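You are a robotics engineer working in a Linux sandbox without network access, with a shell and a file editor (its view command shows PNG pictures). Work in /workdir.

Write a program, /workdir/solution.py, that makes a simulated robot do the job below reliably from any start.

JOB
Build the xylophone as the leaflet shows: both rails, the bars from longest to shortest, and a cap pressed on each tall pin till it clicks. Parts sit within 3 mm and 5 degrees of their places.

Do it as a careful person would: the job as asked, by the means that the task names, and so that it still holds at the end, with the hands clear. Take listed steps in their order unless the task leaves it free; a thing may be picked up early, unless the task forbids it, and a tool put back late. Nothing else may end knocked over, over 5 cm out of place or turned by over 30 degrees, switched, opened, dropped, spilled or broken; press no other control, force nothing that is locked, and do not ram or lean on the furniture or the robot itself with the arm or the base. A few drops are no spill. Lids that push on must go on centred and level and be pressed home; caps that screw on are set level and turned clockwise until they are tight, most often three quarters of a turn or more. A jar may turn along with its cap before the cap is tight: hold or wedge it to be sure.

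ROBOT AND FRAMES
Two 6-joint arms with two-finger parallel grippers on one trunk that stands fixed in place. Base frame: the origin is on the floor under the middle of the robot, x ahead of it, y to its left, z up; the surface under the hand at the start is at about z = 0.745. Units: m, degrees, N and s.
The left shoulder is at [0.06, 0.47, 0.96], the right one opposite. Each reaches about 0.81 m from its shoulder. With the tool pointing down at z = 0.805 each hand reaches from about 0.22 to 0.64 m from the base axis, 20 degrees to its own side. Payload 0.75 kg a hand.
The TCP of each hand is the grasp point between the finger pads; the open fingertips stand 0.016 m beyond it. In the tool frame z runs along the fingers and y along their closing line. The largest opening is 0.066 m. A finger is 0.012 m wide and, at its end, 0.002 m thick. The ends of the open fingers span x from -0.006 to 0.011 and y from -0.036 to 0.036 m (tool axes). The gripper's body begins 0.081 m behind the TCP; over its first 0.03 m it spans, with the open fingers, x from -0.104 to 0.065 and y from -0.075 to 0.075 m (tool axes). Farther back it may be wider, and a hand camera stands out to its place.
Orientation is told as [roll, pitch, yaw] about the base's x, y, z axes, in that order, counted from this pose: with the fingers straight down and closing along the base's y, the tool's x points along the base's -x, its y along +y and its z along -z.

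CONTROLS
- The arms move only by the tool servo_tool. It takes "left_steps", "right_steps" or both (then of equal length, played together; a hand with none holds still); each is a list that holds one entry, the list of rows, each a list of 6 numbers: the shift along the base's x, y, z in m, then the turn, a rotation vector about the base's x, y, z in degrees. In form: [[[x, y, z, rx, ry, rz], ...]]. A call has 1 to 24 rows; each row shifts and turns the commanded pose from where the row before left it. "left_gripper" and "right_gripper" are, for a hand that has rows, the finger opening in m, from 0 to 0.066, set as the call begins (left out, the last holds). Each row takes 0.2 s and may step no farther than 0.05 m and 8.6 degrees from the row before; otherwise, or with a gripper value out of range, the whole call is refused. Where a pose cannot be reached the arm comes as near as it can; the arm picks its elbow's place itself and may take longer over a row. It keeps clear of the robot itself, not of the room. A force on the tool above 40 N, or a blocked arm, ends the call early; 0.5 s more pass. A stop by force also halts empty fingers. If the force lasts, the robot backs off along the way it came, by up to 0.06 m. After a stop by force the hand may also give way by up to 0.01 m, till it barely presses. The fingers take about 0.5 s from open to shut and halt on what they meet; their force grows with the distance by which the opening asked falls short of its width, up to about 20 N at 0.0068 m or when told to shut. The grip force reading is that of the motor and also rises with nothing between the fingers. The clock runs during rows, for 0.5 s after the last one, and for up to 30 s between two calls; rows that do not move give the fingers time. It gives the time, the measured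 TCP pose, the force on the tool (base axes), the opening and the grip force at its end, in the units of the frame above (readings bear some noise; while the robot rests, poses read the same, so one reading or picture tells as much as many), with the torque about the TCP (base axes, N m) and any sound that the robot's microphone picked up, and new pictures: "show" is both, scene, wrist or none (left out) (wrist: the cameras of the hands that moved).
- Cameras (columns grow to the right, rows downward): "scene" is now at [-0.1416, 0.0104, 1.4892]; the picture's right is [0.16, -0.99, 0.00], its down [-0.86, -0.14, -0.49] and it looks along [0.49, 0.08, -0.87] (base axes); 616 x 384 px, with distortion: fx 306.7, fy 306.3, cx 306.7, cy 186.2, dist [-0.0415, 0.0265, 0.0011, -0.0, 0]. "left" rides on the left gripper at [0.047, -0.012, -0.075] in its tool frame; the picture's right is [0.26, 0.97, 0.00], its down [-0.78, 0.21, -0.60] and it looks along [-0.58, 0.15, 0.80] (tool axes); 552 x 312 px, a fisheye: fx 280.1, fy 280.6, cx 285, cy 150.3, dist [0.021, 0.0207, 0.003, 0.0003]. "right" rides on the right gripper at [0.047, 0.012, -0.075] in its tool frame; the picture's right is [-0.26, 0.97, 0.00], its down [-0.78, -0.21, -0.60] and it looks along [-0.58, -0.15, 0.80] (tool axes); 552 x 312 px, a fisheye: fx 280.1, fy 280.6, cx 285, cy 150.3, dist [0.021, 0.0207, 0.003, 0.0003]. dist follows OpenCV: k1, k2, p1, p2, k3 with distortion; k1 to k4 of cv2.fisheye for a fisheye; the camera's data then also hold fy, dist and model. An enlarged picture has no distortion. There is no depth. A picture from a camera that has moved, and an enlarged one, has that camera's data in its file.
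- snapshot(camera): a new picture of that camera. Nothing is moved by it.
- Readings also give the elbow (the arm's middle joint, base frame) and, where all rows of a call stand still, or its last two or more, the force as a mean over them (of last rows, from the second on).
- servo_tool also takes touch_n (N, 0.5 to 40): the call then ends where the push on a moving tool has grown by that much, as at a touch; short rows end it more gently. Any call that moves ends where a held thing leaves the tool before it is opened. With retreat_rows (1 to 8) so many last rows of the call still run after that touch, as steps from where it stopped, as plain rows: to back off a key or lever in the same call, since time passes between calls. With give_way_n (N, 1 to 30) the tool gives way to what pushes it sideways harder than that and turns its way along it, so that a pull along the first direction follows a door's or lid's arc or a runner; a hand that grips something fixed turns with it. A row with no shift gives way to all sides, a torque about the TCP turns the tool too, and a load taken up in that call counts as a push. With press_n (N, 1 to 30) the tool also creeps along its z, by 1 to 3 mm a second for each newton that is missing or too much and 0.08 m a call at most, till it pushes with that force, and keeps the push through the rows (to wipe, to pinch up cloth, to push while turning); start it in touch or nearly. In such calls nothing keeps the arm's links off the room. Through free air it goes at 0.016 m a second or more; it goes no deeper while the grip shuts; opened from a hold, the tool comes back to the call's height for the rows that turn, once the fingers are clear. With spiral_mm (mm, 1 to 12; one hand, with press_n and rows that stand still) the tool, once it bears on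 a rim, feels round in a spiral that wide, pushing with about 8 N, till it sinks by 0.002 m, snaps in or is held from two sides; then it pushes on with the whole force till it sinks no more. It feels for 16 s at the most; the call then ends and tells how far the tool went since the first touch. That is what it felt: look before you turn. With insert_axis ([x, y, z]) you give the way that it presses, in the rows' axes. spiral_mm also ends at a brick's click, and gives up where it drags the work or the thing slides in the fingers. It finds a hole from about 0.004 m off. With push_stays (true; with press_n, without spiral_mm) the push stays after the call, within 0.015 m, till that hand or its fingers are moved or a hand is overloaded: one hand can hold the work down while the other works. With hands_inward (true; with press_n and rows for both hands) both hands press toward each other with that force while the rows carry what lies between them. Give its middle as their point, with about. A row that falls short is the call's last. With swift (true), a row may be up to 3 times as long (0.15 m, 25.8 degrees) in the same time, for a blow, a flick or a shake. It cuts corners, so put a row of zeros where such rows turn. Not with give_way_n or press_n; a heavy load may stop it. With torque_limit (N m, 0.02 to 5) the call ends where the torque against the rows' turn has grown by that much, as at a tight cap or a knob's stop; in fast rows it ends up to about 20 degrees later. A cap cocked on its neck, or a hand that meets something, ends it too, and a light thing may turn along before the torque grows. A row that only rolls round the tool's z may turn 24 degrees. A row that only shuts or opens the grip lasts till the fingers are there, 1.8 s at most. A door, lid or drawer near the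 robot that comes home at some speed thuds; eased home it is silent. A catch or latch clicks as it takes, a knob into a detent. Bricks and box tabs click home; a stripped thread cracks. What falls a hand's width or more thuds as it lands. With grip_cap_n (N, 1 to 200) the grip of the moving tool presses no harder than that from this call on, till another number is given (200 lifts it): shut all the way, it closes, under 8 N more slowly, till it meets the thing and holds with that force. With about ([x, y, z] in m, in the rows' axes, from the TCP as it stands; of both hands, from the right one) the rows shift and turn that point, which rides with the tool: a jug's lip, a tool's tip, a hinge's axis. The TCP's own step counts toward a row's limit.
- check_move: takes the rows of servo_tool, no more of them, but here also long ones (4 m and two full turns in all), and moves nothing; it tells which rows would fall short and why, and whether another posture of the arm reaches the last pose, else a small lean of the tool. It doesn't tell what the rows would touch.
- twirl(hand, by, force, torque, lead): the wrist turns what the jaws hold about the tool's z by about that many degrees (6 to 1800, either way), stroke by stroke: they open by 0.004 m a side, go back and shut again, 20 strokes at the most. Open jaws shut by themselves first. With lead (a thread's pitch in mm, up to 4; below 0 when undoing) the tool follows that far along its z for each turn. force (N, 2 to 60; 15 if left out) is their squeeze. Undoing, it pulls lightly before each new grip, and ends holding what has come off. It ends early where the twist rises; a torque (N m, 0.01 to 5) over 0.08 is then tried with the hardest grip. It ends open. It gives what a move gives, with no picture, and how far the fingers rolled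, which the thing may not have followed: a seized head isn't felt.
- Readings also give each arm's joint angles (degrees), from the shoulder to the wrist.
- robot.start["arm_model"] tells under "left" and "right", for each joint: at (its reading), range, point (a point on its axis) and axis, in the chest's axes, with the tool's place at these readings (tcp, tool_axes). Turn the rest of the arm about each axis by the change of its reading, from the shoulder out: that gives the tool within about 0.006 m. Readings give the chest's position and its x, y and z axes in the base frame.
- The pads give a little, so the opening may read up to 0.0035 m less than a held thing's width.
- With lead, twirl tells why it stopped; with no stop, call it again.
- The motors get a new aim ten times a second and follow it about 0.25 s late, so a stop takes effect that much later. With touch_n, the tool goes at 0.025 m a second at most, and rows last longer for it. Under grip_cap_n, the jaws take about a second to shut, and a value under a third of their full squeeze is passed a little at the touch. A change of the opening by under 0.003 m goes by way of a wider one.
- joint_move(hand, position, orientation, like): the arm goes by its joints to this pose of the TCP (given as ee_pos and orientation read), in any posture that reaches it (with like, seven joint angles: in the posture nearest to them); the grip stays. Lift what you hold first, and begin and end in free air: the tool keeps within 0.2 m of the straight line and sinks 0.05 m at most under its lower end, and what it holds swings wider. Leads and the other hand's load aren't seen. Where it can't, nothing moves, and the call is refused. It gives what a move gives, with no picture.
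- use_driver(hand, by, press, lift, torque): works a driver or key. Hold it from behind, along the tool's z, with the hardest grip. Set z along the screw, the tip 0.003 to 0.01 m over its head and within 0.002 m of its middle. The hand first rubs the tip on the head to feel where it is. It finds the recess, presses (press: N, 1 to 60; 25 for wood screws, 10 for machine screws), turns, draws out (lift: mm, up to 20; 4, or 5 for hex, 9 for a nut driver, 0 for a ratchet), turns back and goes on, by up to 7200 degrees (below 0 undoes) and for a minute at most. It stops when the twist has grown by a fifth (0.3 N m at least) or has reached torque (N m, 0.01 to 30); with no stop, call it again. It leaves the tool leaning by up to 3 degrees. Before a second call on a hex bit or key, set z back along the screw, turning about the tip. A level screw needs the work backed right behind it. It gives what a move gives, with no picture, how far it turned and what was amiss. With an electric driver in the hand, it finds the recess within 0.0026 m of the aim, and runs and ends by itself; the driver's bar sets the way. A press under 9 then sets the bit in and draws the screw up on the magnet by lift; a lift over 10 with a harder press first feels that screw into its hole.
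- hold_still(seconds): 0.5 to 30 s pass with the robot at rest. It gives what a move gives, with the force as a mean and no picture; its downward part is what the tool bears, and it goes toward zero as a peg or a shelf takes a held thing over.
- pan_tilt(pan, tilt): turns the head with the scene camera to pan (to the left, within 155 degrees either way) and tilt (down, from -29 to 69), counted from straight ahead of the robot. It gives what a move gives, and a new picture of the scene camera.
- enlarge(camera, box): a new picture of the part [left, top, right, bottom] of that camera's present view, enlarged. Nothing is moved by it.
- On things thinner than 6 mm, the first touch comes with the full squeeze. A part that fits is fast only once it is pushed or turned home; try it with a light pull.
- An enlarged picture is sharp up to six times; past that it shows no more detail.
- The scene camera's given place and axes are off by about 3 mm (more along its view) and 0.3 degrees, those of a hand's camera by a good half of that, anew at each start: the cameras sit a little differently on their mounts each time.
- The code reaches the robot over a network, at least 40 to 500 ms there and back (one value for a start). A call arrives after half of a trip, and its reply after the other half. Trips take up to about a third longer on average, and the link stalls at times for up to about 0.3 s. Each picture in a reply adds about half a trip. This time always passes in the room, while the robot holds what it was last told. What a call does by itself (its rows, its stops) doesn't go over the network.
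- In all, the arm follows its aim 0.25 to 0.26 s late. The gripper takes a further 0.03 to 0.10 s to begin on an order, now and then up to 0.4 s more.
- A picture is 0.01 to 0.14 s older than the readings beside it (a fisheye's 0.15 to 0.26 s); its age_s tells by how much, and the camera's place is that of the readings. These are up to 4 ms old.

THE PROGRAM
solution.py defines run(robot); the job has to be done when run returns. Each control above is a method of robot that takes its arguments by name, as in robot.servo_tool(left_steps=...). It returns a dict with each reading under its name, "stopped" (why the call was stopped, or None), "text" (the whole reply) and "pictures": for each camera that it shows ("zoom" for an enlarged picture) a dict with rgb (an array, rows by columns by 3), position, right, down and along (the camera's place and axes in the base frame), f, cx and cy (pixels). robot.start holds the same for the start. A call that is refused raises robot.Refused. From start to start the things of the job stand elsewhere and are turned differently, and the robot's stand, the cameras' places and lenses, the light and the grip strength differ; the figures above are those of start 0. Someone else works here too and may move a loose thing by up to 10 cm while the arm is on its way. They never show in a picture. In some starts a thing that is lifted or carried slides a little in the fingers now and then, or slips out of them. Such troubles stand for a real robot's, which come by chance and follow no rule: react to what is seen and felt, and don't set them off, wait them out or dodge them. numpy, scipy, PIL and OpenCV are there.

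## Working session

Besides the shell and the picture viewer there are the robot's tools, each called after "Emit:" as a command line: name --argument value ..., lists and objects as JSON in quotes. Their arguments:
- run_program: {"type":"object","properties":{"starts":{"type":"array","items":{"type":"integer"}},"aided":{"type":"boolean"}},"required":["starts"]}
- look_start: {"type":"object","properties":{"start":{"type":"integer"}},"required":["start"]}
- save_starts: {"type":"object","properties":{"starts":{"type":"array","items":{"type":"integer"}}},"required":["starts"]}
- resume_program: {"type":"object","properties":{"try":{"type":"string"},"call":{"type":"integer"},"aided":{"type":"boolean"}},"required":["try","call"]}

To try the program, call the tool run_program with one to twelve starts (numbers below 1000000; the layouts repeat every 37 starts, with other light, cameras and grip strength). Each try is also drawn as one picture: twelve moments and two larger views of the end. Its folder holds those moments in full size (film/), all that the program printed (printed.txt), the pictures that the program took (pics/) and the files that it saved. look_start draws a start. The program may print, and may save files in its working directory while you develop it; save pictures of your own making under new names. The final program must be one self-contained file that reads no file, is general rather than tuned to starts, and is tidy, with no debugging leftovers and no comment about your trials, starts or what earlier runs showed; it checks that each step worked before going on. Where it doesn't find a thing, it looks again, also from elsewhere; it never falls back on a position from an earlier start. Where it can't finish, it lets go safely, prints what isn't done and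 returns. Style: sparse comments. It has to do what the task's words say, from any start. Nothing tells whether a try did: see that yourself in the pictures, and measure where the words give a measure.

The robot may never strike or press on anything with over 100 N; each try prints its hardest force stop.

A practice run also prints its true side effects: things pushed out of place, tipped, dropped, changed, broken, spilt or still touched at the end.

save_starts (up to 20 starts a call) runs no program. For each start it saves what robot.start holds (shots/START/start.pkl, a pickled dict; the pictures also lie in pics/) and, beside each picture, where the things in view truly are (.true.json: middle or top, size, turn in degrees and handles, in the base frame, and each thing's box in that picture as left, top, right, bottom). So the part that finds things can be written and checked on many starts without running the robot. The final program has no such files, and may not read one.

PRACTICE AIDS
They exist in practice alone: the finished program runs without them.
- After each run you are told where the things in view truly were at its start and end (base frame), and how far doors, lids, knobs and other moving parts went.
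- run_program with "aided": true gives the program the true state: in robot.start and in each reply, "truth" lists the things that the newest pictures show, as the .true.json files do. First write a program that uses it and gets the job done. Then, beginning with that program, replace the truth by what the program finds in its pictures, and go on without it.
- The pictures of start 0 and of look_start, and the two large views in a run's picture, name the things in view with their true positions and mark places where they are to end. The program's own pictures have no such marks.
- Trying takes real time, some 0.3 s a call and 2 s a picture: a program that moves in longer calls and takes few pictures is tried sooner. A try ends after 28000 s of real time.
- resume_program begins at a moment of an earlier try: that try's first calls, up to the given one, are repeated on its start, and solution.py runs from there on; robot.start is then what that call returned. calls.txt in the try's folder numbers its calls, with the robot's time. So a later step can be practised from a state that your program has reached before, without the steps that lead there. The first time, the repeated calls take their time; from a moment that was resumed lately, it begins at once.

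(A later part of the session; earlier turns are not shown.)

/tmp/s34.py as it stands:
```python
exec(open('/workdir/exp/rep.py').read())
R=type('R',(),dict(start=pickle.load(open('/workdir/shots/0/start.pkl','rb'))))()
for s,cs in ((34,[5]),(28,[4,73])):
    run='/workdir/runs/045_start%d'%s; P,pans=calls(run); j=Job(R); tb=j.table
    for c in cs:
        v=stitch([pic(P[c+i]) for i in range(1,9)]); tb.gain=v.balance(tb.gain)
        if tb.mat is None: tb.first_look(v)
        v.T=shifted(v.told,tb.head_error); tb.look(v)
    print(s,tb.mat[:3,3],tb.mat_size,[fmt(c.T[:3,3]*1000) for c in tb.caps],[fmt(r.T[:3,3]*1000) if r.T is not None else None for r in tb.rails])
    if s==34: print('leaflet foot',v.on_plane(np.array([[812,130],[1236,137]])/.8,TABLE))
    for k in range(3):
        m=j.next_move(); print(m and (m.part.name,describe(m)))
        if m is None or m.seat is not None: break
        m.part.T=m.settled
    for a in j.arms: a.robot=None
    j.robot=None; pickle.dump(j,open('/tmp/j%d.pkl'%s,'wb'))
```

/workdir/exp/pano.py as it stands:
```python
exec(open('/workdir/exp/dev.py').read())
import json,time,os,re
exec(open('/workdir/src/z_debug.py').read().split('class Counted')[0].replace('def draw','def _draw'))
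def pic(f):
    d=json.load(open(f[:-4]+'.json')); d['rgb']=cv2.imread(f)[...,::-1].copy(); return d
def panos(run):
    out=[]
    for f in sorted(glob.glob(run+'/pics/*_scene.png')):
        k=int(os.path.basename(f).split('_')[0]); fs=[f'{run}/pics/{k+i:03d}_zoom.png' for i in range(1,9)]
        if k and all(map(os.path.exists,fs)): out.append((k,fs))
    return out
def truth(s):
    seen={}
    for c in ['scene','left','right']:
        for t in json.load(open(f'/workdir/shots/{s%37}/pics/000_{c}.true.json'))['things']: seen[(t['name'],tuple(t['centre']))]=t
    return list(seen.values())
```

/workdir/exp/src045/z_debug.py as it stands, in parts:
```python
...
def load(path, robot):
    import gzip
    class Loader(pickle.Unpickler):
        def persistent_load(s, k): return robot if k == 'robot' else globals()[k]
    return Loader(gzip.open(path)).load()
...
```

```bash
cd /workdir && cat src/h_job.py | sed -n 420,790p
```

```text
        raise Trouble(f"the {arm.name} arm does not get there")

    def park(self, but=None):
        for arm in [arm for arm in self.out if arm is not but]:
            self.drive_to(arm, pose([0.22, 0.52 * arm.side, 1.1], DOWN))
            self.out.remove(arm)

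    def travel(self, arm, T, gap=None):
        self.park(but=arm)
        self.out = [arm]
        self.drive_to(arm, T, gap)

    def survey(self, anew=False):
        self.park()
        for part in self.table.loose() if anew else ():
            part.T = None
        table, view = self.table, panorama(self.robot, 50)
        table.gain = view.balance(table.gain)
        if table.mat is None:
            table.first_look(view)
        view.T = shifted(view.told, table.head_error)
        table.look(view)
        say("survey", len(table.loose()), "loose;", len(table.caps), "caps", [p.name for p in table.rails + table.bars if p.T is None])  #DBG
        draw(view, "survey", (pose(), table.scenery()))  #DBG

    def look_around(self):
        """Searches the table with the hands' cameras, which see behind things, till the next part and all caps are found."""
        table = self.table
        for x, y, azimuth in ((0.5, 0.1, -20), (0.5, 0.33, 0), (0.36, 0.12, -20), (0.36, 0.4, 30)):
            for arm in self.arms:
                self.calibrate(arm)
                self.travel(arm, pose([x, y * arm.side, 0.91], lean_rotation(azimuth * DEG * arm.side, 25 * DEG)), 0.06)
                view = arm.picture("wide")
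                orient(table, arm, view)
                table.look(view, whole=False)
                say("look around", len(table.loose()), "loose;", len(table.caps), "caps")  #DBG
                draw(view, "around", (pose(), table.scenery()))  #DBG
                if table.wanted() and len(table.caps) > 7:
                    return

    def calibrate(self, arm):
        """Learns the arm's errors from looks at the kit in several postures."""
        if arm in self.calibrated:
            return
        seen = 0
        for x, y, z, azimuth, lean in ((0.45, 0.08, 0.9, 0, 30), (0.47, 0.14, 0.88, -100, 25), (0.43, 0.1, 0.88, 70, 20),
                                       (0.45, 0.12, 0.93, -40, 25), (0.45, 0.2, 0.93, 30, 25)):
            self.travel(arm, pose([x, y * arm.side, z], lean_rotation(azimuth * DEG * arm.side, lean * DEG)), 0.05)
            view = arm.picture("wide")
            if not seen:
                arm.find_fingers(arm.picture("middle"))
                say("fingers", arm.eye[:3, 3] / MM)  #DBG
                view.T = arm.tool() @ arm.eye
            seen += orient(self.table, arm, view, coarse=True)
            if seen == 3:
                self.calibrated.append(arm)
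                return
        raise Trouble(f"the {arm.name} hand's camera does not find the kit")

    def close_in(self, arm, T, aslant=False):
        """Lowers the open fingers to the pose T; aslant, along their own length."""
        back = -0.015 * T[:3, 2] if aslant else 0.01 * approach(T)
        arm.line(shifted(T, 1.2 * back), step=0.008)
        arm.settle(shifted(T, back), within=MM, tries=2)
        arm.line(T, step=0.005)
        say("  down", (arm.tool()[2, 3] - T[2, 3]) / MM, arm.force)  #DBG
        miss = arm.settle(T, within=0.9 * MM, tries=3 * (arm.tool()[2, 3] < T[2, 3] + 0.007))
        say("  at grip", miss / MM, offset(T, arm.tool()) * U)  #DBG
        high = arm.tool()[2, 3] - T[2, 3]
        arm.snags = (arm.snags + 1) * (high > 3.5 * MM)
        # Fingers that stop a little high time after time are taken to be down on the mat.
        if miss > 4.5 * MM or high > (3.5 if arm.snags < 3 else 6) * MM:
            raise Trouble("the fingers are stopped on their way down")

    def pick(self, move):
        """Grips the part; False if it lies otherwise than planned."""
        arm, part, grip = move.arm, move.part, move.grip
        cap, aim_at = part.kind == "cap", move.start @ grip["open"]
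        self.travel(arm, shifted(aim_at, approach(aim_at) * HOVER), move.gap)
        room = self.table.ground(part).room(apply(aim_at, finger_points(move.gap)), 0.002)
        part.T = T = see_loose(self.table, arm, part, move.start)
        if cap:
            loose = part.on is None
            self.table.place_cap(part)
            if loose != (part.on is None):
                return False
            as_planned = shifted(move.start, part.middle() - apply(move.start, EZ * CAP_H / 2))
            # A slanting view does not tell which way a cap lies.
            if move.seat is None and part.looks > (0 if (arm.tool() @ arm.eye)[2, 2] > -0.6 else 2):
                part.T = as_planned
            T = as_planned if move.skewed else part.T
        change, patience = offset(move.start, T), 1 + max(part.looks - 1, 0) / 2
        part.looks += 1
        if np.linalg.norm(change[:3]) > (0.006 if move.cost < 4 else 0.003) * patience or np.linalg.norm(change[3:]) > 7 * DEG * patience:
            return False
        q = arm.joints(T @ grip["open"])
        barred = self.table.ground(part).room(apply(T @ grip["open"], finger_points(move.gap)), 0.002) < min(room, 0) - 5 * MM
        if (barred or np.any((q < LOW) | (q > HIGH))) and part.looks < 4:
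            return False
        part.looks, T = 0, shifted(T, EZ * 1.5 * MM * (part.on is not None))
        self.close_in(arm, T @ grip["open"], aslant=part.toppled())
        for _ in range(2):
            arm.grip(0)
            say("  gripped", arm.gap / MM, offset(T @ grip["open"], arm.tool()) * U)  #DBG
            if -3.6 * MM < arm.gap - grip["width"] < (4 if move.skewed else 1.5) * MM:
                break
        else:
            arm.grip(move.gap)
            raise Trouble(f"the fingers missed {part.name}")
        held = inv(arm.tool()) @ T @ grip["open"] @ inv(grip["shut"])
        arm.part, arm.width, arm.held = part, arm.gap, shifted(held, EY * (inv(grip["shut"]) - held)[1, 3] * cap)
        return True

    def lift(self, move):
        """Raises the gripped part, after drawing it out from under the ends of the fitted bars."""
        arm, part, cap = move.arm, move.part, move.part.kind == "cap"
        eaves = Ground(self.table.floor * 0, [bar for bar in self.table.bars if bar.on is not None])
        body, shifts = apply(part.T, part.body), np.vstack([ring(0, 0, 0, r * MM) for r in range(0, 40, 3)])
        aside = shifts[np.argmin((eaves.height(body + shifts[:, None], 0.006) > body[:, 2].max() + 0.008).any(1))]
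        if aside.any():
            say("  aside", aside / MM)  #DBG
            arm.line(shifted(arm.tool(), 1.2 * aside + EZ * 0.004), step=0.004)
        arm.line(shifted(arm.tool(), approach(arm.tool()) * 0.02), step=0.007)
        if not (cap and move.skewed):
            view = arm.picture("close" if cap else "wide")
            see_held(arm, view)
            draw(view, "held", (gripped(arm), part.shapes))  #DBG

    def release(self, arm, extra):
        gap, arm.part = arm.width + extra, None
        arm.grip(gap)
        arm.line(shifted(arm.tool(), approach(arm.tool()) * HOVER), step=0.007)

    def put_down(self, move, look=True):
        arm, part = move.arm, move.part
        self.travel(arm, shifted(move.end, EZ * 0.016) @ inv(arm.held))
        if look:
            view = arm.picture("wide")
            if part.kind != "cap":
                see_held(arm, view)
            orient(self.table, arm, view)
        arm.line(shifted(move.end, EZ * 0.004) @ inv(arm.held), step=0.005)
        arm.line(move.end @ inv(arm.held), step=0.002, loaded=True)
        say("  put down", offset(move.end, gripped(arm)) * U)  #DBG
        if gripped(arm)[2, 3] > move.end[2, 3] + 0.012:
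            raise Trouble(f"{part.name} does not get down to the mat")
        self.release(arm, 0.012)
        part.T, part.sure = move.settled, True

    def mount(self, move):
        table, arm, part = self.table, move.arm, move.part
        checkpoint(self, move)  #DBG
        seating, arm.clicked = Seating(table, move), False
        if part.on is not None:
            seating.push_home()
        elif part.kind == "cap":
            self.travel(arm, shifted(seating.beside(), EZ * 0.006))
            seating.look(4)
            seating.one_hole()
        else:
            self.travel(arm, seating.stance(seating.rises[0] + CLEARANCE[part.kind]))
            seating.look(4)
            seating.two_holes()
        if part.kind == "cap":
            self.release(arm, 0.005)
            part.T, part.on, part.fast = seating.place(), seating.seat, True
        else:
            self.release(arm, 0.007)
            seating.check()
        shift = np.linalg.norm(apply(seating.base, table.base.body) - apply(table.base.T, table.base.body), axis=1).max()
        say("  base shift", shift / MM)  #DBG
        table.move_base(seating.base if shift > 0.004 else table.base.T)

    def draw_base_in(self):
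        """Pulls one end of the base a little nearer by a dowel, so that the far rail's seat comes into reach."""
        table, pull, options = self.table, -0.032 * EX, []
        for end in (-1, 1):
            knob = new_cap(table.base.T @ pose(dowel("walnut", end)))
            for arm, (ways, cost, starts, gaps) in Planner(table, self.arms, knob).here.items():
                far = np.linalg.norm(apply(table.base.T, dowel("maple", end)) - arm.shoulder)
                options.append((far + 0.005 * cost[0], arm, starts[0] @ ways[0]["open"], gaps[0]))
        self.pulls += 1
        if not options:
            raise Trouble("the base is out of reach")
        _, arm, T, gap = min(options, key=lambda option: option[0])
        self.calibrate(arm)
        self.travel(arm, shifted(T, EZ * HOVER), gap)
        T = see_base(table, arm, arm.picture("wide"), table.base.T, 4) @ inv(table.base.T) @ T
        self.close_in(arm, T)
        arm.grip(0)
        goal = shifted(T, pull)
        for _ in range(4):
            if apply(arm.tool(), PAD)[0] > apply(goal, PAD)[0] + 0.003:
                arm.line(goal, step=0.004)
                say("  pulled", offset(T, arm.tool()) * U, arm.gap / MM)  #DBG
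        arm.drive([arm.q])
        arm.width = arm.gap
        self.release(arm, 0.012)
        self.survey()

    def let_go(self, arm):
        """Lifts the hand clear, and lays down what it holds."""
        if arm.part is None and arm.gap < 0.01:
            arm.grip(0.014)
        if arm.tool()[2, 3] < MAT + 0.08:
            arm.line(shifted(arm.tool(), approach(arm.tool()) * 0.03), step=0.007)
        if arm.part:
            part = arm.part
            part.T = gripped(arm)
            move = arm.refusals < 2 and Planner(self.table, [arm], part).to_ground(arm)
            arm.refusals += 1
            if move:
                self.put_down(move, look=False)
            else:
                drop = self.table.ground(part).room(apply(part.T, part.body), 0)
                arm.line(shifted(arm.tool(), -EZ * drop), step=0.005, loaded=True)
                self.release(arm, 0.012)
            part.T = None
        arm.refusals = 0

    def peer(self):
        """Looks down between the bars, first where a cap was lost. The cap that is seen, if any."""
        table = self.table
        # The head camera misplaces what it sees between the bars.
        table.caps = [cap for cap in table.caps if cap.T is not None and (cap.on is not None or not table.over_base(cap.middle()))]
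        first = np.clip(apply(inv(table.base.T), self.lost)[1], -0.14, 0.14)
        others = [y for y in (-0.105, -0.035, 0.035, 0.105) if abs(y - first) > 0.02 and len(table.caps) < 8]
        for y in sorted([first] + others, key=lambda y: abs(y - first)):
            at = apply(table.base.T, [-0.06, y, 0.115])
            arm = self.arms[int(at[1] < 0)]
            self.calibrate(arm)
            self.travel(arm, pose(at, lean_rotation(0, 35 * DEG)), 0.06)
            view = arm.picture("middle")
            middle = see_fallen(table, view, see_base(table, arm, view, table.base.T, 4))
            if middle is not None and not table.capped(apply(table.base.T, middle)):
                table.caps.append(new_cap(table.base.T @ pose(middle - EZ * CAP_H / 2)))
                table.place_cap(table.caps[-1])
                return table.caps[-1]
        return None

    def retrieve(self):
        """After a cap has fallen over the kit: the move that fetches it, or that takes off a bar which hides or bars it."""
        table, arms, cap, move = self.table, self.arms, self.fallen, None
        if cap is None or cap.T is None:
            self.last = self.fallen = cap = self.peer() if table.over_base(self.lost, 0.04) else None
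        if cap is None:
            bars = [bar for bar in table.bars_over(self.lost)[:2] if bar not in self.uncovered and len(table.caps) < 8]
        elif table.over_base(cap.middle()) and cap.middle()[2] < LEVELS[0]:
            self.lost, move = cap.middle(), plan(table, arms, cap, table.seats_for(cap), park=True)
            cramped = not move or Planner(table, arms, cap, move.skewed).least() > 9
            bars = [bar for bar in table.bars_over(self.lost) if self.uncovered.count(bar) < 3 and cramped]
        else:
            bars = []
        for bar in bars:
            on, bar.on = bar.on, None
            away = plan(table, arms, bar, table.seats_for(bar), park=True)
            if away:
                say("UNCOVER", bar.name, self.lost / MM)  #DBG
                self.uncovered.append(bar)
                self.fallen = None
                return away
            bar.on = on
        if move:
            move.skewed |= cap.on_rail()
        else:
            self.lost = self.fallen = None
        return move

    def next_move(self):
        table, arms, due = self.table, self.arms, self.table.wanted()
        if not due or due[0].kind == "cap":
            side = self.out[0].side if self.out else 1
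            due.sort(key=lambda cap: (cap is not self.last, -side * cap.T[1, 3]))
            return next(filter(None, (plan(table, arms, cap, table.seats_for(cap)) for cap in due)), None)
        for part in table.loose():
            if part is not due[0] and part.T.tobytes() not in self.cleared:
                move = in_the_way(table, arms, part) and plan(table, arms, part, table.seats_for(part), park=True)
                if move:
                    return move
                self.cleared.add(part.T.tobytes())
        if due[0] is table.rails[0] and self.pulls < 4 and not seat_in_reach(table, arms, due[0]):
            self.draw_base_in()
            return self.next_move()
        return plan(table, arms, due[0], table.seats_for(due[0]))

    def step(self, fresh):
        """One carry. If there is none to make though the table has just been looked at, the hands' cameras search."""
        table = self.table
        if len(table.caps) < 8 and table.to_fit() and self.searches < 2 and self.lost is None:
            # Once the bars are on, a cap behind the base is out of reach.
            table.ghosts, self.searches = [], self.searches + 1
            self.look_around()
        move = (self.lost is not None and self.retrieve()) or self.next_move()
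        if move is None and fresh:
            for part in table.wanted():
                part.T = None
            self.look_around()
            move = self.next_move()
        if move is None:
            table.ghosts = [] if fresh else table.ghosts
            if fresh and table.free_pins() and not table.to_fit():
                self.lost = (table.base.T @ table.free_pins()[0])[:3, 3]
            raise Trouble("the next part is not found or not in reach")
        say("MOVE", move.part.name, describe(move))  #DBG
        self.calibrate(move.arm)
        self.last, held = move.part, False
        try:
            held = self.pick(move)
            if held:
                if move.part.on is None:
                    self.lift(move)
                self.put_down(move) if move.seat is None else self.mount(move)
        except Trouble:
            move.arm.mishaps.append((move.arm.tool(), 2.5))
            if held and move.part.kind == "cap" and move.arm.part is None:
                self.lost = apply(move.arm.tool(), PAD)
            raise

    def retire(self):
        for arm in self.out:
            self.let_go(arm)
        self.park()

    def heed(self):
        """A pop tells that the cap nearest to the hand has come loose. True if there was one."""
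        pops = [place for arm in self.arms for place in arm.pops]
        for place in pops:
            fast = [cap for cap in self.table.caps if cap.fast]
            if fast:
                min(fast, key=lambda cap: np.linalg.norm(cap.middle() - place)).fast = False
        for arm in self.arms:
            arm.pops = []
        return bool(pops)

    def build(self):
        """Works till a last look shows the kit built, or till many steps in a row have brought it no further."""
        table, stale, idle = self.table, self.table.mat is None, 0
        fewest = table.steps_left()
        while idle < 16 + 3 * len(self.uncovered):
            try:
                stale = self.heed() or stale or not table.steps_left()
                if stale:
                    self.retire()
                    self.survey(anew=idle > 7)
                    if not table.steps_left():
                        break
                checkpoint(self)  #DBG
                self.step(stale)
                stale = False
            except Exception as trouble:
                say("TROUBLE", trouble if isinstance(trouble, Trouble) else traceback.format_exc())  #DBG
                print(f"Looking again: {trouble}")
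                stale, idle = True, idle + 1
            idle = 0 if table.steps_left() < fewest else idle + 1
            fewest = min(fewest, table.steps_left())
        for _ in range(4):
            try:
                self.retire()
                break
            except Exception as trouble:
                print(f"While drawing back: {trouble}")
        say("FAILED" if table.undone() else "DONE", table.undone())  #DBG
        print("Not fitted: " + ", ".join(table.undone()) if table.undone() else "The xylophone is built.")


def run(robot):
    Job(robot).build()
```

```bash
cd /workdir && cat src/e_world.py src/d_arm.py
```

```text
# ---------------------------------------------------------------- the table and what is on it

CELL, CORNER, CELLS = 2 * MM, np.array([-0.1, -0.9]), (550, 900)
# The front edge and the top of the deck that carries the arms.
DECK = (0.185, 0.845)
# Beyond this a carried part is well over the table.
OVER_TABLE = 0.31
# How high parts are carried over things; a rail's free end may droop.
CLEARANCE = {"rail": 0.036, "bar": 0.016, "cap": 0.016}
DOWN = np.diag([-1.0, 1.0, -1.0])


class Part:
    """A piece of the kit: T is where it lies, on its pose on the base once it is fitted, fast whether it has clicked."""

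    def __init__(self, kind, name, shapes, size, T=None):
        self.kind, self.name, self.shapes, self.size = kind, name, shapes, np.array(size)
        self.T, self.on, self.fast, self.sure, self.looks = T, None, False, False, 0
        cuts = np.linspace(-0.5, 0.5, int(size[0] / 0.02) + 2) * size[0]
        self.solids = [block((a + b) / 2, 0, 0, size[2], b - a, size[1]) for a, b in zip(cuts, cuts[1:])]
        self.body = block(0, 0, 0, min(size[2], RAIL_H), size[0], size[1], 9)
        if kind in ("base", "cap"):
            self.solids = [V for _, V in shapes]
        self.solids += [V[::4] for colour, V in shapes if colour == "brass"]
        self.points = np.vstack(self.solids)

    def tilt(self):
        return np.arccos(np.clip(self.T[2, 2], -1, 1))

    def toppled(self):
        """A rail on its side is taken by a pin."""
        return self.kind == "rail" and self.tilt() > 55 * DEG

    def on_rail(self):
        """A cap that has fallen onto the dark rail shows no outline."""
        return self.kind == "cap" and abs(self.middle()[2] - (MAT + BASE_H + RAIL_H + CAP_R)) < 5 * MM

    def middle(self):
        return apply(self.T, EZ * self.size[2] / 2)


def new_cap(T):
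    return Part("cap", "a cap", cap_shapes(), (2 * CAP_R, 2 * CAP_R, CAP_H), T)


def cells(P):
    return np.clip(np.round((P[..., :2] - CORNER) / CELL).astype(int), 0, np.array(CELLS) - 1)


def disc(radius):
    k = 2 * int(round(radius / CELL)) + 1
    return cv2.getStructuringElement(cv2.MORPH_ELLIPSE, (k, k))


def raise_to(z, V):
    at = cells(V)
    low, high = at.min(0), at.max(0) + 1
    patch = z[low[0]:high[0], low[1]:high[1]]
    mask = cv2.fillConvexPoly(np.zeros(patch.shape, np.uint8), cv2.convexHull((at - low)[:, ::-1].astype(np.int32)), 1)
    np.maximum(patch, mask * V[:, 2].max(), out=patch, casting="unsafe")


def bare_floor():
    """Heights of the table and of the robot's own deck and feet."""
    z = np.full(CELLS, TABLE, np.float32)
    raise_to(z, block(0, 0, 0, DECK[1], 2 * DECK[0], 1.7))
    for y in (-0.47, 0.47):
        raise_to(z, ring(0.06, y, 0.93, 0.13))
    return z


class Ground:
    """A map of heights that tells how far points are above everything near them."""

    def __init__(self, floor, parts):
        self.z = floor.copy()
        for part in parts:
            for V in part.solids:
                raise_to(self.z, apply(part.T, V))
        self.grown = {}

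    def height(self, P, near):
        k = int(round(near / CELL))
        if k not in self.grown:
            self.grown[k] = cv2.dilate(self.z, disc(near))
        at = cells(P)
        return self.grown[k][at[..., 0], at[..., 1]]

    def room(self, P, near):
        return (P[..., 2] - self.height(P, near)).min(-1)


def lean_rotation(azimuth, lean):
    """The tool with its camera toward azimuth and its fingers leaning that way."""
    return rot(EZ * (azimuth + np.pi)) @ rot(EY * lean) @ DOWN


def sweep(arm, goal, pull):
    """Poses from the hand's to goal, round the shoulder, turning the way that the wrist allows."""
    ends = []
    for T in (arm.tool(), goal):
        w = T[:3, 3] - HAND * T[:3, 2] - arm.shoulder
        M = T[:3, :3] @ DOWN
        twist = np.arctan2(M[1, 0] - M[0, 1], M[0, 0] + M[1, 1])
        roll = arm.joints(T)[5]
        ends.append(np.r_[np.hypot(w[0], w[1]), heading(w), wrap(twist - heading(w) + roll) - roll, T[2, 3],
                          rotvec(rot(-EZ * twist) @ M)])
    a, b = ends
    d = b - a
    n = int(max(np.hypot(d[0], 0.6 * d[1]) / 0.012, abs(d[3]) / 0.012, (abs(d[1] + d[2]) + np.linalg.norm(d[4:])) / (3 * DEG))) + 1
    out = []
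    for t in np.linspace(0, 1, n + 1):
        radius, bearing, spin, z, *tilt = a + t * d
        R = rot(EZ * (bearing + spin)) @ rot(tilt) @ DOWN
        radius -= pull * np.sin(np.pi * t)
        p = arm.shoulder + radius * np.array([np.cos(bearing), np.sin(bearing), 0]) + HAND * R[:, 2]
        out.append(pose([p[0], p[1], z], R))
    return out


def route(arm, goal, ground):
    """Joint waypoints to goal: up as far as needed, across and down. None if there is no clear way."""
    points = np.vstack([BODY, finger_points(arm.gap)] + ([apply(arm.held, arm.part.points)] if arm.part else []))
    margin = CLEARANCE[arm.part.kind] if arm.part else 0.022
    best = None
    for pull in (0, 0.04, -0.05, 0.09, -0.1, 0.15):
        across = sweep(arm, goal, pull)
        need = np.array([margin - ground.room(apply(T, points), 0.012) for T in across])
        z = np.array([T[2, 3] for T in across])
        rise = np.maximum(z, np.maximum.accumulate((z + need)[::-1])[::-1]) - z
        fall = np.maximum(z, np.maximum.accumulate(z + need)) - z
        lift = np.maximum(np.minimum(rise, fall), 0)
        lift = np.max([np.maximum(lift[k] - 0.006 * np.abs(np.arange(len(z)) - k).clip(3) + 0.018, 0) * (lift[k] > 0)
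                       for k in range(len(z))], 0)
        path = [shifted(across[0], EZ * h) for h in np.arange(0, lift[0], 0.006)]
        path += [shifted(T, EZ * h) for T, h in zip(across, lift)]
        path += [shifted(goal, EZ * h) for h in np.arange(0, lift[-1], 0.006)[::-1]]
        qs = arm.joints(np.array(path))
        low, high = np.minimum(LOW, qs[[0, -1]].min(0) - DEG), np.maximum(HIGH, qs[[0, -1]].max(0) + DEG / 2)
        ahead = np.array([(T @ arm.held if arm.part else goal)[0, 3] for T in across])
        cost = lift.max() + 0.2 * abs(pull) + 2 * max(min(*ahead[[0, -1]], OVER_TABLE) - ahead.min(), 0)
        if np.all((qs > low) & (qs < high)) and np.abs(np.diff(qs, axis=0)).max() < 20 * DEG and (best is None or cost < best[0]):
            best = (cost, qs)
            if cost < 0.07:
                break
    if best is None:
        return None
    qs, pace = best[1], 2.4 if arm.part else 3.0
    # Near its full stretch the elbow turns fast, and needs more time.
    effort = np.r_[0, np.cumsum(np.maximum(np.abs(np.diff(qs[:, 2])) / (4 * DEG), 1))]
    last = effort[-1]
    marks = np.unique(np.clip(np.r_[np.arange(1, last - 1.5, pace), last - 1.5, last - 0.4, last], 0, last))
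    return list(np.transpose([np.interp(marks, effort, angles) for angles in qs.T]))


# ---------------------------------------------------------------- the arms

BEND = np.arctan2(0.06, 0.3)
UPPER, FORE, HAND = np.hypot(0.06, 0.3), 0.3, 0.1997
LOW = np.array([-100, -60, 17, -160, 12, -174.5]) * DEG
HIGH = np.array([100, 70.3, 160, 160, 124, 174.5]) * DEG
SPARE = np.array([2, 0.8, 4, 3, 4, 2]) * DEG
BAND = np.array([0.25, 0.68, 0.38, 0.12, 0.15, 0.32]) * DEG
STIFF = np.array([100, 265, 227, 35, 40, 15.0])
PAD = np.array([3.7, 0, 11]) * MM
LENSES = {"wide": [30, 0, 522, 250], "middle": [90, 20, 462, 200], "close": [170, 50, 382, 170]}


def chain(q):
    """Joint axes, points on them and the tool pose, all from the shoulder."""
    A = rot(EZ * q[0]) @ rot(EY * (q[1] + BEND))
    B = A @ rot(EY * (q[2] - BEND))
    C = B @ rot(EZ * q[3])
    R = C @ rot(EY * q[4]) @ rot(EZ * q[5])
    elbow = UPPER * A[:, 2]
    wrist = elbow + FORE * B[:, 2]
    return (np.array([EZ, A[:, 1], A[:, 1], B[:, 2], C[:, 1], R[:, 2]]),
            np.array([0 * EZ, 0 * EZ, elbow, wrist, wrist, wrist]), pose(wrist + HAND * R[:, 2], R))


def forward(q):
    return chain(q)[2]


def inverse(T):
    """Joint angles for a tool pose from the shoulder, or for a stack of them."""
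    w = T[..., :3, 3] - HAND * T[..., :3, 2]
    x, y, z = np.moveaxis(w, -1, 0)
    e = np.arccos(np.clip(((w * w).sum(-1) - UPPER ** 2 - FORE ** 2) / (2 * UPPER * FORE), -1, 1))
    bearing = np.arctan2(y, x)
    slope = np.arctan2(np.hypot(x, y), z) - np.arctan2(FORE * np.sin(e), UPPER + FORE * np.cos(e))
    c, s, cb, sb = np.cos(slope + e), np.sin(slope + e), np.cos(bearing), np.sin(bearing)
    M = np.stack([cb * c, sb * c, -s, -sb, cb, 0 * c, cb * s, sb * s, c], -1).reshape(w.shape + (3,)) @ T[..., :3, :3]
    return np.stack([bearing, slope - BEND, e + BEND, np.arctan2(M[..., 1, 2], M[..., 0, 2]),
                     np.arccos(np.clip(M[..., 2, 2], -1, 1)), np.arctan2(M[..., 2, 1], -M[..., 2, 0])], -1)


def lead_pose(q, lead):
    """The pose to command so that the soft joints come to rest at q."""
    axes, points, _ = chain(q)
    upper, fore = points[2] / UPPER, axes[3]
    links = [0 * EZ, 0.9 * upper + 0.5 * fore + 0.1 * axes[5], 0.65 * fore + 0.2 * axes[5],
             0.7 * axes[5], 0.3 * axes[5], 0 * EZ]
    return forward(q + lead + (axes * np.cross(links, EZ)).sum(1) * DEG)


def finger_shapes(gap):
    blade = [(x, y, 15.8) for x in (-1.2, 8.5) for y in (-0.1, 2)]
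    blade += [(21.7, 5.1, -45.4), (21.7, 26.3, -45.4), (-25.8, 6.7, -52.4), (-25.8, 22, -52.4)]
    knuckle = [(17.7 + 10.4 * np.cos(a), y, -50.8 + 10.4 * np.sin(a)) for a in np.arange(16) * np.pi / 8 for y in (5.3, 25)]
    root = [(x, y, z) for x, z in ((25, -58), (10, -43), (-25, -52), (8, -80), (-25, -80)) for y in (6, 26)]
    return [("black", (np.array(V) * MM + EY * gap / 2) * [1, side, 1]) for V in (blade, knuckle, root) for side in (1, -1)]


def finger_points(gap):
    t = np.array([0, 0.05, 0.1, 0.15, 0.2, 0.27, 0.35, 0.45, 0.6, 0.8, 1])[:, None, None]
    out = []
    for _, V in finger_shapes(gap)[:2]:
        tip, root = V[[2, 3, 0, 1]], V[4:]
        tip, root = (np.vstack([W, (W[:2] + W[2:]) / 2]) for W in (tip, root))
        out.append((tip + t * (root - tip)).reshape(-1, 3))
    return np.vstack(out)


def lattice(*spans):
    axes = [np.linspace(a, b, int((b - a) / 14) + 2) for a, b in spans]
    return np.stack(np.meshgrid(*axes), -1).reshape(-1, 3) * MM


BODY = np.vstack([lattice((-24, 24), (-75, 75), (-95, -81)), lattice((28, 64), (-22, 22), (-92, -74)),
                  lattice((-102, -62), (-22, 22), (-108, -96)), lattice((-110, -100), (-22, 22), (-130, -114)),
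                  lattice((-45, 35), (-40, 40), (-150, -140)), lattice((-35, 35), (-45, 45), (-215, -205))])


class Arm:
    """One arm. Poses are true ones: the readings are corrected by what its camera has seen."""

    def __init__(self, robot, name):
        self.robot, self.name = robot, name
        self.side = 1 if name == "left" else -1
        start = robot.start
        self.shoulder = np.array(start["chest position"]) + start["arm_model"][name]["point"][1]
        self.error = np.zeros(9)
        self.doubt = np.diag(np.r_[[1.3 * DEG] * 6, [4 * MM] * 3] ** 2)
        self.lead = np.zeros(6)
        self.read(start)
        self.eye = inv(self.tool()) @ View(start["pictures"][name]).told
        self.swung = self.clicked = False
        self.refusals, self.snags, self.mishaps, self.pops = 0, 0, [], []
        self.part = self.held = self.width = self.gain = None

    def read(self, reply):
        R = Rotation.from_euler("xyz", reply[self.name + "_orientation"], degrees=True).as_matrix() * [-1, 1, -1]
        self.q = inverse(pose(reply[self.name + "_ee_pos"] - self.shoulder, R))
        self.gap = reply[self.name + "_grip_width"]
        self.force = np.array(reply[self.name + "_wrist_force"])

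    def listen(self, reply):
        heard = str(reply.get("heard"))
        self.clicked |= "snap" in heard or "click" in heard
        self.pops += [self.tool()[:3, 3]] * ("pop" in heard)

    def tool(self, q=None):
        return pose(self.shoulder + self.error[6:]) @ forward((self.q if q is None else q) + self.error[:6])

    def joints(self, T):
        return inverse(shifted(T, -self.shoulder - self.error[6:])) - self.error[:6]

    def send(self, rows, **options):
        """Plays rows; False if they ended early or fell short."""
        reply = self.robot.servo_tool(**{self.name + "_steps": [[[float(v) for v in row] for row in rows]]}, **options)
        self.read(reply)
        self.listen(reply)
        self.lead = self.lead * 0 if reply["stopped"] else np.clip(self.lead, -BAND, BAND)
        if reply["stopped"] or reply.get("heard") or "out of reach" in reply["text"]: say("   !!", str(reply["stopped"])[18:80], reply.get("heard"), [l[50:150] for l in reply["text"].splitlines() if "out of reach" in l])  #DBG
        if self.part and self.gap < self.width - max(0.0035, 0.3 * self.width):
            self.part.T = self.part = None
            raise Trouble("the part slipped out of the fingers")
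        return not reply["stopped"] and "out of reach" not in reply["text"]

    def drive(self, waypoints, gap=None, loaded=False, load=0.0):
        """Plays joint waypoints, each joint led by its friction and by load. Loaded: something may hold the hand back."""
        waypoints = [np.clip(q, LOW, HIGH) for q in waypoints]
        options = {} if gap is None else {self.name + "_gripper": float(gap)}
        while waypoints:
            start, turn, lead, rows = self.q, self.q, self.lead, []
            last = lead_pose(start, lead)
            while waypoints and len(rows) < 20:
                q = waypoints.pop(0)
                going = np.abs(q - turn) > 0.025 * DEG
                lead = np.where(going, BAND * np.sign(q - turn), np.clip(lead, -BAND, BAND))
                turn = np.where(going, q, turn)
                T = lead_pose(q, lead + load)
                row = np.r_[T[:3, 3] - last[:3, 3], rotvec(T[:3, :3] @ last[:3, :3].T) / DEG]
                n = int(max(np.linalg.norm(row[:3]) / 0.049, np.linalg.norm(row[3:]) / 8.5)) + 1
                rows, last = rows + [row / n] * n, T
            self.swung = np.abs(rows[-1] / [MM, MM, MM, 0.3, 0.3, 0.3]).max() > 8
            if not self.send(rows[:24], **options) or len(rows) > 24:
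                return False
            lag = lead + load + q - self.q
            went = (np.abs(self.q - start) > 0.2 * DEG) & (np.abs(q - start) > 0.2 * DEG)
            self.lead = lag if loaded else np.clip(np.where(went, lead, lag), -BAND, BAND)
            trace("drive", self, lag, loaded)  #DBG
        return True

    def line(self, T, step=0.015, **options):
        here = self.tool()
        w = rotvec(T[:3, :3] @ here[:3, :3].T)
        n = int(max(np.linalg.norm(T[:3, 3] - here[:3, 3]) / step, np.linalg.norm(w) / (4 * DEG))) + 1
        path = [pose(here[:3, 3] + t * (T[:3, 3] - here[:3, 3]), rot(t * w) @ here[:3, :3]) for t in np.arange(1, n + 1) / n]
        return self.drive([self.joints(P) for P in path], **options)

    def bearing(self, force):
        """The lead of the joints that makes the fingertips push down with that force."""
        axes, points, T = chain(self.q)
        return np.cross(axes, apply(T, PAD) - points) @ (-force * EZ) / STIFF

    def feel(self, reach):
        """Presses down lightly and feels round for a hole, up to reach (mm)."""
        self.send([np.zeros(6)] * 2, press_n=6, spiral_mm=reach, insert_axis=[0, 0, -1])
        trace("feel", self, self.lead, True)  #DBG

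    def miss(self, T, marks):
        """How far the marks (points in the tool's axes) are from where they would be at T."""
        return np.linalg.norm((apply(self.tool(), marks) - apply(T, marks)) * [1, 1, 0.5], axis=-1).max()

    def settle(self, T, marks=PAD, within=0.6 * MM, tries=5):
        for _ in range(tries):
            if self.miss(T, marks) < within or self.force[2] > 15:
                break
            self.line(T)
        return self.miss(T, marks)

    def grip(self, gap):
        self.drive([self.q] * 3, gap=gap)

    def picture(self, lens):
        if self.swung:
            self.drive([self.q])
        reply = self.robot.enlarge(camera=self.name, box=LENSES[lens])
        self.listen(reply)
        if reply.get("heard"): say("   !! in picture", reply.get("heard"))  #DBG
        view = View(reply["pictures"]["zoom"])
        view.q, view.T = self.q, self.tool() @ self.eye
        for _, V in finger_shapes(self.gap):
            view.paint(view.hidden, apply(inv(self.eye), V))
        view.hidden = cv2.dilate(view.hidden, np.ones((7, 7), np.uint8))
        self.gain = view.balance(self.gain)
        return view

    def find_fingers(self, view):
        """Corrects the camera's place on the hand from the fingers' outline."""
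        hidden, view.hidden = view.hidden, np.zeros_like(view.hidden)
        shapes, C = finger_shapes(self.gap), inv(self.eye)
        cover, shifts = [apply(C, V) for _, V in shapes[2:4]], 4 * MM * np.vstack([0 * EZ, np.eye(3), -np.eye(3)])
        fit = max((fit_pose(view, shifted(C, d), shapes[:2], spans(3, 0.1), (24, 16, 10, 6, 4, 3, 2), cover, C) for d in shifts),
                  key=Fit.worth)
        view.hidden = hidden
        if fit.good(0.45):
            self.eye = inv(fit.C)

    def learn(self, view, fit, T, sigma):
        """Updates the joints' errors from a thing that is known to lie at T within sigma."""
        axes, points, _ = chain(view.q + self.error[:6])
        seen = view.T @ fit.C
        levers = seen[:3, 3] - self.shoulder - points
        J = np.block([[np.cross(axes, levers).T, np.eye(3)], [axes.T, np.zeros((3, 3))]])
        J = np.kron(np.eye(2), seen[:3, :3].T) @ J
        noise = np.linalg.inv(fit.info + np.eye(6)) + np.diag(np.square(sigma) + np.r_[[0.7 * MM] * 3, [0.25 * DEG] * 3] ** 2)
        miss = offset(seen, T)
        S = np.linalg.inv(J @ self.doubt @ J.T + noise)
        if miss @ S @ miss > 35:
            return False
        gain = self.doubt @ J.T @ S
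        self.error = self.error + gain @ miss
        self.doubt = self.doubt - gain @ J @ self.doubt + np.diag(np.r_[[0.03 * DEG] * 6, [0.2 * MM] * 3] ** 2)
        view.T = self.tool(view.q) @ self.eye
        return True
```

```bash
cd /workdir && cat exp/rep.py && cat mk.sh && time python3 /tmp/s34.py
```

```text
exec(open('/workdir/exp/pano.py').read())
import gzip
def load(path):
    class Loader(pickle.Unpickler):
        def persistent_load(s,k): return None if k=='robot' else globals()[k]
    job=Loader(gzip.open(path)).load(); tb=job.table
    for a in job.arms: a.mishaps=getattr(a,"mishaps",[]); a.pops=[]
    tb.askew=[]; tb.head=getattr(tb,'head',np.array([-0.14,0,1.49]))
    for p in [tb.base]+tb.rails+tb.bars+tb.caps: p.sure=getattr(p,'sure',True); p.looks=0
    for i,b in enumerate(tb.bars): b.shapes=bar_shapes(i)
    return job
def calls(run):
    L=[l.split() for l in open(run+'/calls.txt') if l[0].isdigit()]
    z=sorted(glob.glob(run+'/pics/*_zoom.png'),key=lambda f:int(os.path.basename(f).split('_')[0]))
    e=[int(l[0]) for l in L if l[3]=='enlarge']; assert len(e)==len(z),(len(e),len(z))
    return dict(zip(e,z)),[int(l[0]) for l in L if l[3]=='pan_tilt']
def states(run): return {int(s[-7:-3]):s for s in sorted(glob.glob(run+'/state*.gz'))}
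def survey(run,call):
    P,_=calls(run); S=states(run); before=[c for c in S if c<call]
    v=stitch([pic(P[call+i]) for i in range(1,9)])
    if before: tb=load(S[max(before)]).table; v.balance(tb.gain)
    else: tb=Table(); v.balance(); tb.first_look(v)
    v.T=shifted(v.told,tb.head_error); return tb,v
def sighting(run,call):
    P,_=calls(run); job=load(states(run)[call]); log=open(run+'/log.txt').read()
    m=re.search(r'MOVE (.*?) (left|right) from ([-\d.]+),([-\d.]+),([-\d.]+).* gap(\d+) call%d '%call,log)
    arm=job.arms[m[2]=='right']; at=np.array([float(m[k]) for k in (3,4,5)])
    part=min([p for p in job.table.loose() if p.name==m[1]],key=lambda p:np.linalg.norm(p.T[:3,3]-at))
    a0=Arm(type('R',(),dict(start=pickle.load(open('/workdir/shots/%d/start.pkl'%(int(run.split('start')[1])%37),'rb'))))(),arm.name)
    seq=[P[c] for c in sorted(P) if c>call][:2]
    arm.q=inverse(shifted(View(pic(seq[0])).told@inv(a0.eye),-arm.shoulder)); arm.gap=int(m[6])*MM; arm.swung=False
    arm.robot=type('R',(),dict(enlarge=lambda s,**k:{'pictures':{'zoom':pic(seq.pop(0))}}))()
    return job,arm,part
show=draw
#!/bin/bash
# mk.sh [python lines appended]  -> debug build ; mk.sh final -> clean build
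cd /workdir
if [ "$1" = final ]; then cat src/[a-y]_*.py | grep -v '#DBG$' > solution.py; else cat src/[a-z]_*.py > solution.py; for l in "$@"; do echo "$l" >> solution.py; done; fi
python3 -m py_compile solution.py && wc -l solution.py
34 [ 0.47 -0.02  0.76] [0.33 0.79] ['[340.8 -435.7 745.2]', '[502.8 385.3 756.2]', '[390.3 -245.1 756.2]', '[361.6 -332.3 756.2]', '[314.6 352.0 756.2]', '[435.0 400.1 745.2]', '[682.9 -176.2 745.2]', '[284.6 -85.6 745.2]'] ['[418.2 -19.7 756.0]', '[365.4 -19.8 756.3]']
leaflet foot [[ 0.7   0.15  0.74]
 [ 0.69 -0.27  0.74]]
('the maple rail', 'right from 0.418,-0.020,0.756 t1 to seat u-91 z9 l30 c0 gap30 call0 t0')
28 [ 0.47 -0.03  0.76] [0.33 0.79] ['[345.9 -458.3 745.2]', '[311.8 -456.3 745.2]', '[399.6 -457.0 745.2]', '[275.7 28.4 745.2]', '[475.3 -395.8 756.2]', '[323.6 209.1 756.2]', '[317.6 -23.6 756.2]', '[318.5 92.3 756.2]'] ['[457.0 -30.8 756.0]', '[362.7 -24.5 756.2]']
('the maple rail', 'left from 0.457,-0.031,0.756 t1 to 0.42,-0.06,-90 u-21 z28 l24 c10 gap16 call0 t0')
('the maple rail', 'right from 0.416,-0.056,0.756 t0 to seat u-91 z9 l30 c0 gap30 call0 t0')
real	0m25.253s
user	0m23.985s
sys	0m0.742s
```

```bash
cd /workdir && ls shots | head -80 | tr '\n' ' '; echo; ls shots/0 shots/0/pics; python3 -c "
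import json
d=json.load(open('shots/0/pics/000_scene.true.json'))
print(json.dumps(d)[:2500])"; cat exp/pl2.py
```

```text
0 1 10 11 12 13 14 15 16 17 18 19 2 3 4 5 6 7 8 9 
shots/0:
pics
start.pkl

shots/0/pics:
000_left.json
000_left.png
000_left.true.json
000_right.json
000_right.png
000_right.true.json
000_scene.json
000_scene.png
000_scene.true.json
{"time_s": 0.0, "things": [{"name": "xylophone base", "centre": [0.535, -0.02, 0.772], "size": [0.36, 0.147, 0.032], "yaw": -90.0, "tilt": 0, "foot_top_z": [0.756, 0.788], "box": [291, 92, 410, 138]}, {"name": "walnut pin rail", "centre": [0.365, -0.02, 0.776], "size": [0.332, 0.018, 0.04], "yaw": -90.0, "tilt": 0, "foot_top_z": [0.756, 0.796], "box": [288, 147, 406, 173]}, {"name": "maple pin rail", "centre": [0.418, -0.02, 0.771], "size": [0.332, 0.018, 0.031], "yaw": -90.0, "tilt": 0, "foot_top_z": [0.756, 0.787], "box": [292, 135, 406, 158]}, {"name": "longest padauk bar", "centre": [0.62, 0.287, 0.762], "size": [0.176, 0.026, 0.012], "yaw": 65.0, "tilt": 0, "foot_top_z": [0.756, 0.768], "box": [240, 74, 284, 102]}, {"name": "second padauk bar", "centre": [0.481, 0.276, 0.762], "size": [0.169, 0.026, 0.012], "yaw": -90.0, "tilt": 0, "foot_top_z": [0.756, 0.768], "box": [228, 111, 282, 127]}, {"name": "third padauk bar", "centre": [0.538, 0.273, 0.762], "size": [0.161, 0.026, 0.012], "yaw": -90.0, "tilt": 0, "foot_top_z": [0.756, 0.768], "box": [235, 99, 286, 113]}, {"name": "fourth padauk bar", "centre": [0.424, 0.269, 0.762], "size": [0.154, 0.026, 0.012], "yaw": -90.0, "tilt": 0, "foot_top_z": [0.756, 0.768], "box": [227, 126, 279, 141]}, {"name": "fifth padauk bar", "centre": [0.573, -0.36, 0.762], "size": [0.146, 0.026, 0.012], "yaw": 79.0, "tilt": 0, "foot_top_z": [0.756, 0.768], "box": [436, 111, 485, 132]}, {"name":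 "sixth padauk bar", "centre": [0.393, -0.408, 0.762], "size": [0.139, 0.026, 0.012], "yaw": -12.0, "tilt": 0, "foot_top_z": [0.756, 0.768], "box": [475, 150, 490, 194]}, {"name": "seventh padauk bar", "centre": [0.667, -0.332, 0.758], "size": [0.132, 0.026, 0.012], "yaw": 122.0, "tilt": 9, "foot_top_z": [0.745, 0.771], "box": [430, 92, 466, 108]}, {"name": "shortest padauk bar", "centre": [0.481, -0.294, 0.762], "size": [0.124, 0.026, 0.012], "yaw": -90.0, "tilt": 0, "foot_top_z": [0.756, 0.768], "box": [419, 134, 463, 149]}, {"name": "pin cap", "centre": [0.36, 0.184, 0.763], "size": [0.014, 0.014, 0.014], "yaw": -157.0, "tilt": 0, "foot_top_z": [0.756, 0.769], "box": [273, 151, 279, 157]}, {"name": "pin cap", "centre": [0.306, 0.03, 0.763], "size": [0.014, 0.014, 0.014], "yaw": 110.0, "tilt": 0, "foot_top_z": [0.756, 0.769], "box": [324, 174, 329, 179]}, {"name": "pin cap", "centre": [0.319, 0.14, 0.763], "size": [0.014, 0.014, 0.014], "yaw": 66.0, "tilt": 0, "foot_top_z": [0.756, 0.769], "box": [286, 164, 291, 170]}, {"name": "pin
exec(open('/workdir/exp/rep.py').read())
RUN={}
for r in sorted(glob.glob('/workdir/runs/02[7-9]*')+glob.glob('/workdir/runs/03*')+glob.glob('/workdir/runs/04*')):
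    S=states(r)
    if S and min(S)<40: RUN[int(r.split('start')[1])%37]=S[min(S)]
for s in list(map(int,sys.argv[1:])) or sorted(RUN):
    j=load(RUN[s]); t=j.table; t0=time.time(); o=[]
    for p in t.caps: p.fast=False
    j.draw_base_in=lambda: (o.append('PULL'),t.move_base(shifted(t.base.T,-0.02*EX)))
    while t.free_pins() and len(o)<40:
        m=j.next_move()
        if m is None: o.append('NONE'+str([c.T[:3,3]*1000 for c in t.loose()])); break
        p=m.part; j.last=p; j.out=[m.arm]; d=describe(m).split()
        q=m.arm.joints(m.start@m.grip['open'])
        o.append(m.arm.name[0] if m.seat is not None and m.cost<4 and q[2]<144*DEG else p.name+':'+' '.join(d[:1]+d[2:4]+d[5:10]+d[13:])+' q3=%.0f d%.0f'%(q[2]/DEG,1000*from_deck(apply(m.start@m.grip['open'],BODY)).min()))
        if m.seat is None: p.T=m.settled
        else: p.on=m.seat; p.fast=p.kind=='cap'; t.move_base(t.base.T)
    print(s,'%.0fs'%(time.time()-t0),' '.join(o),flush=True)
```

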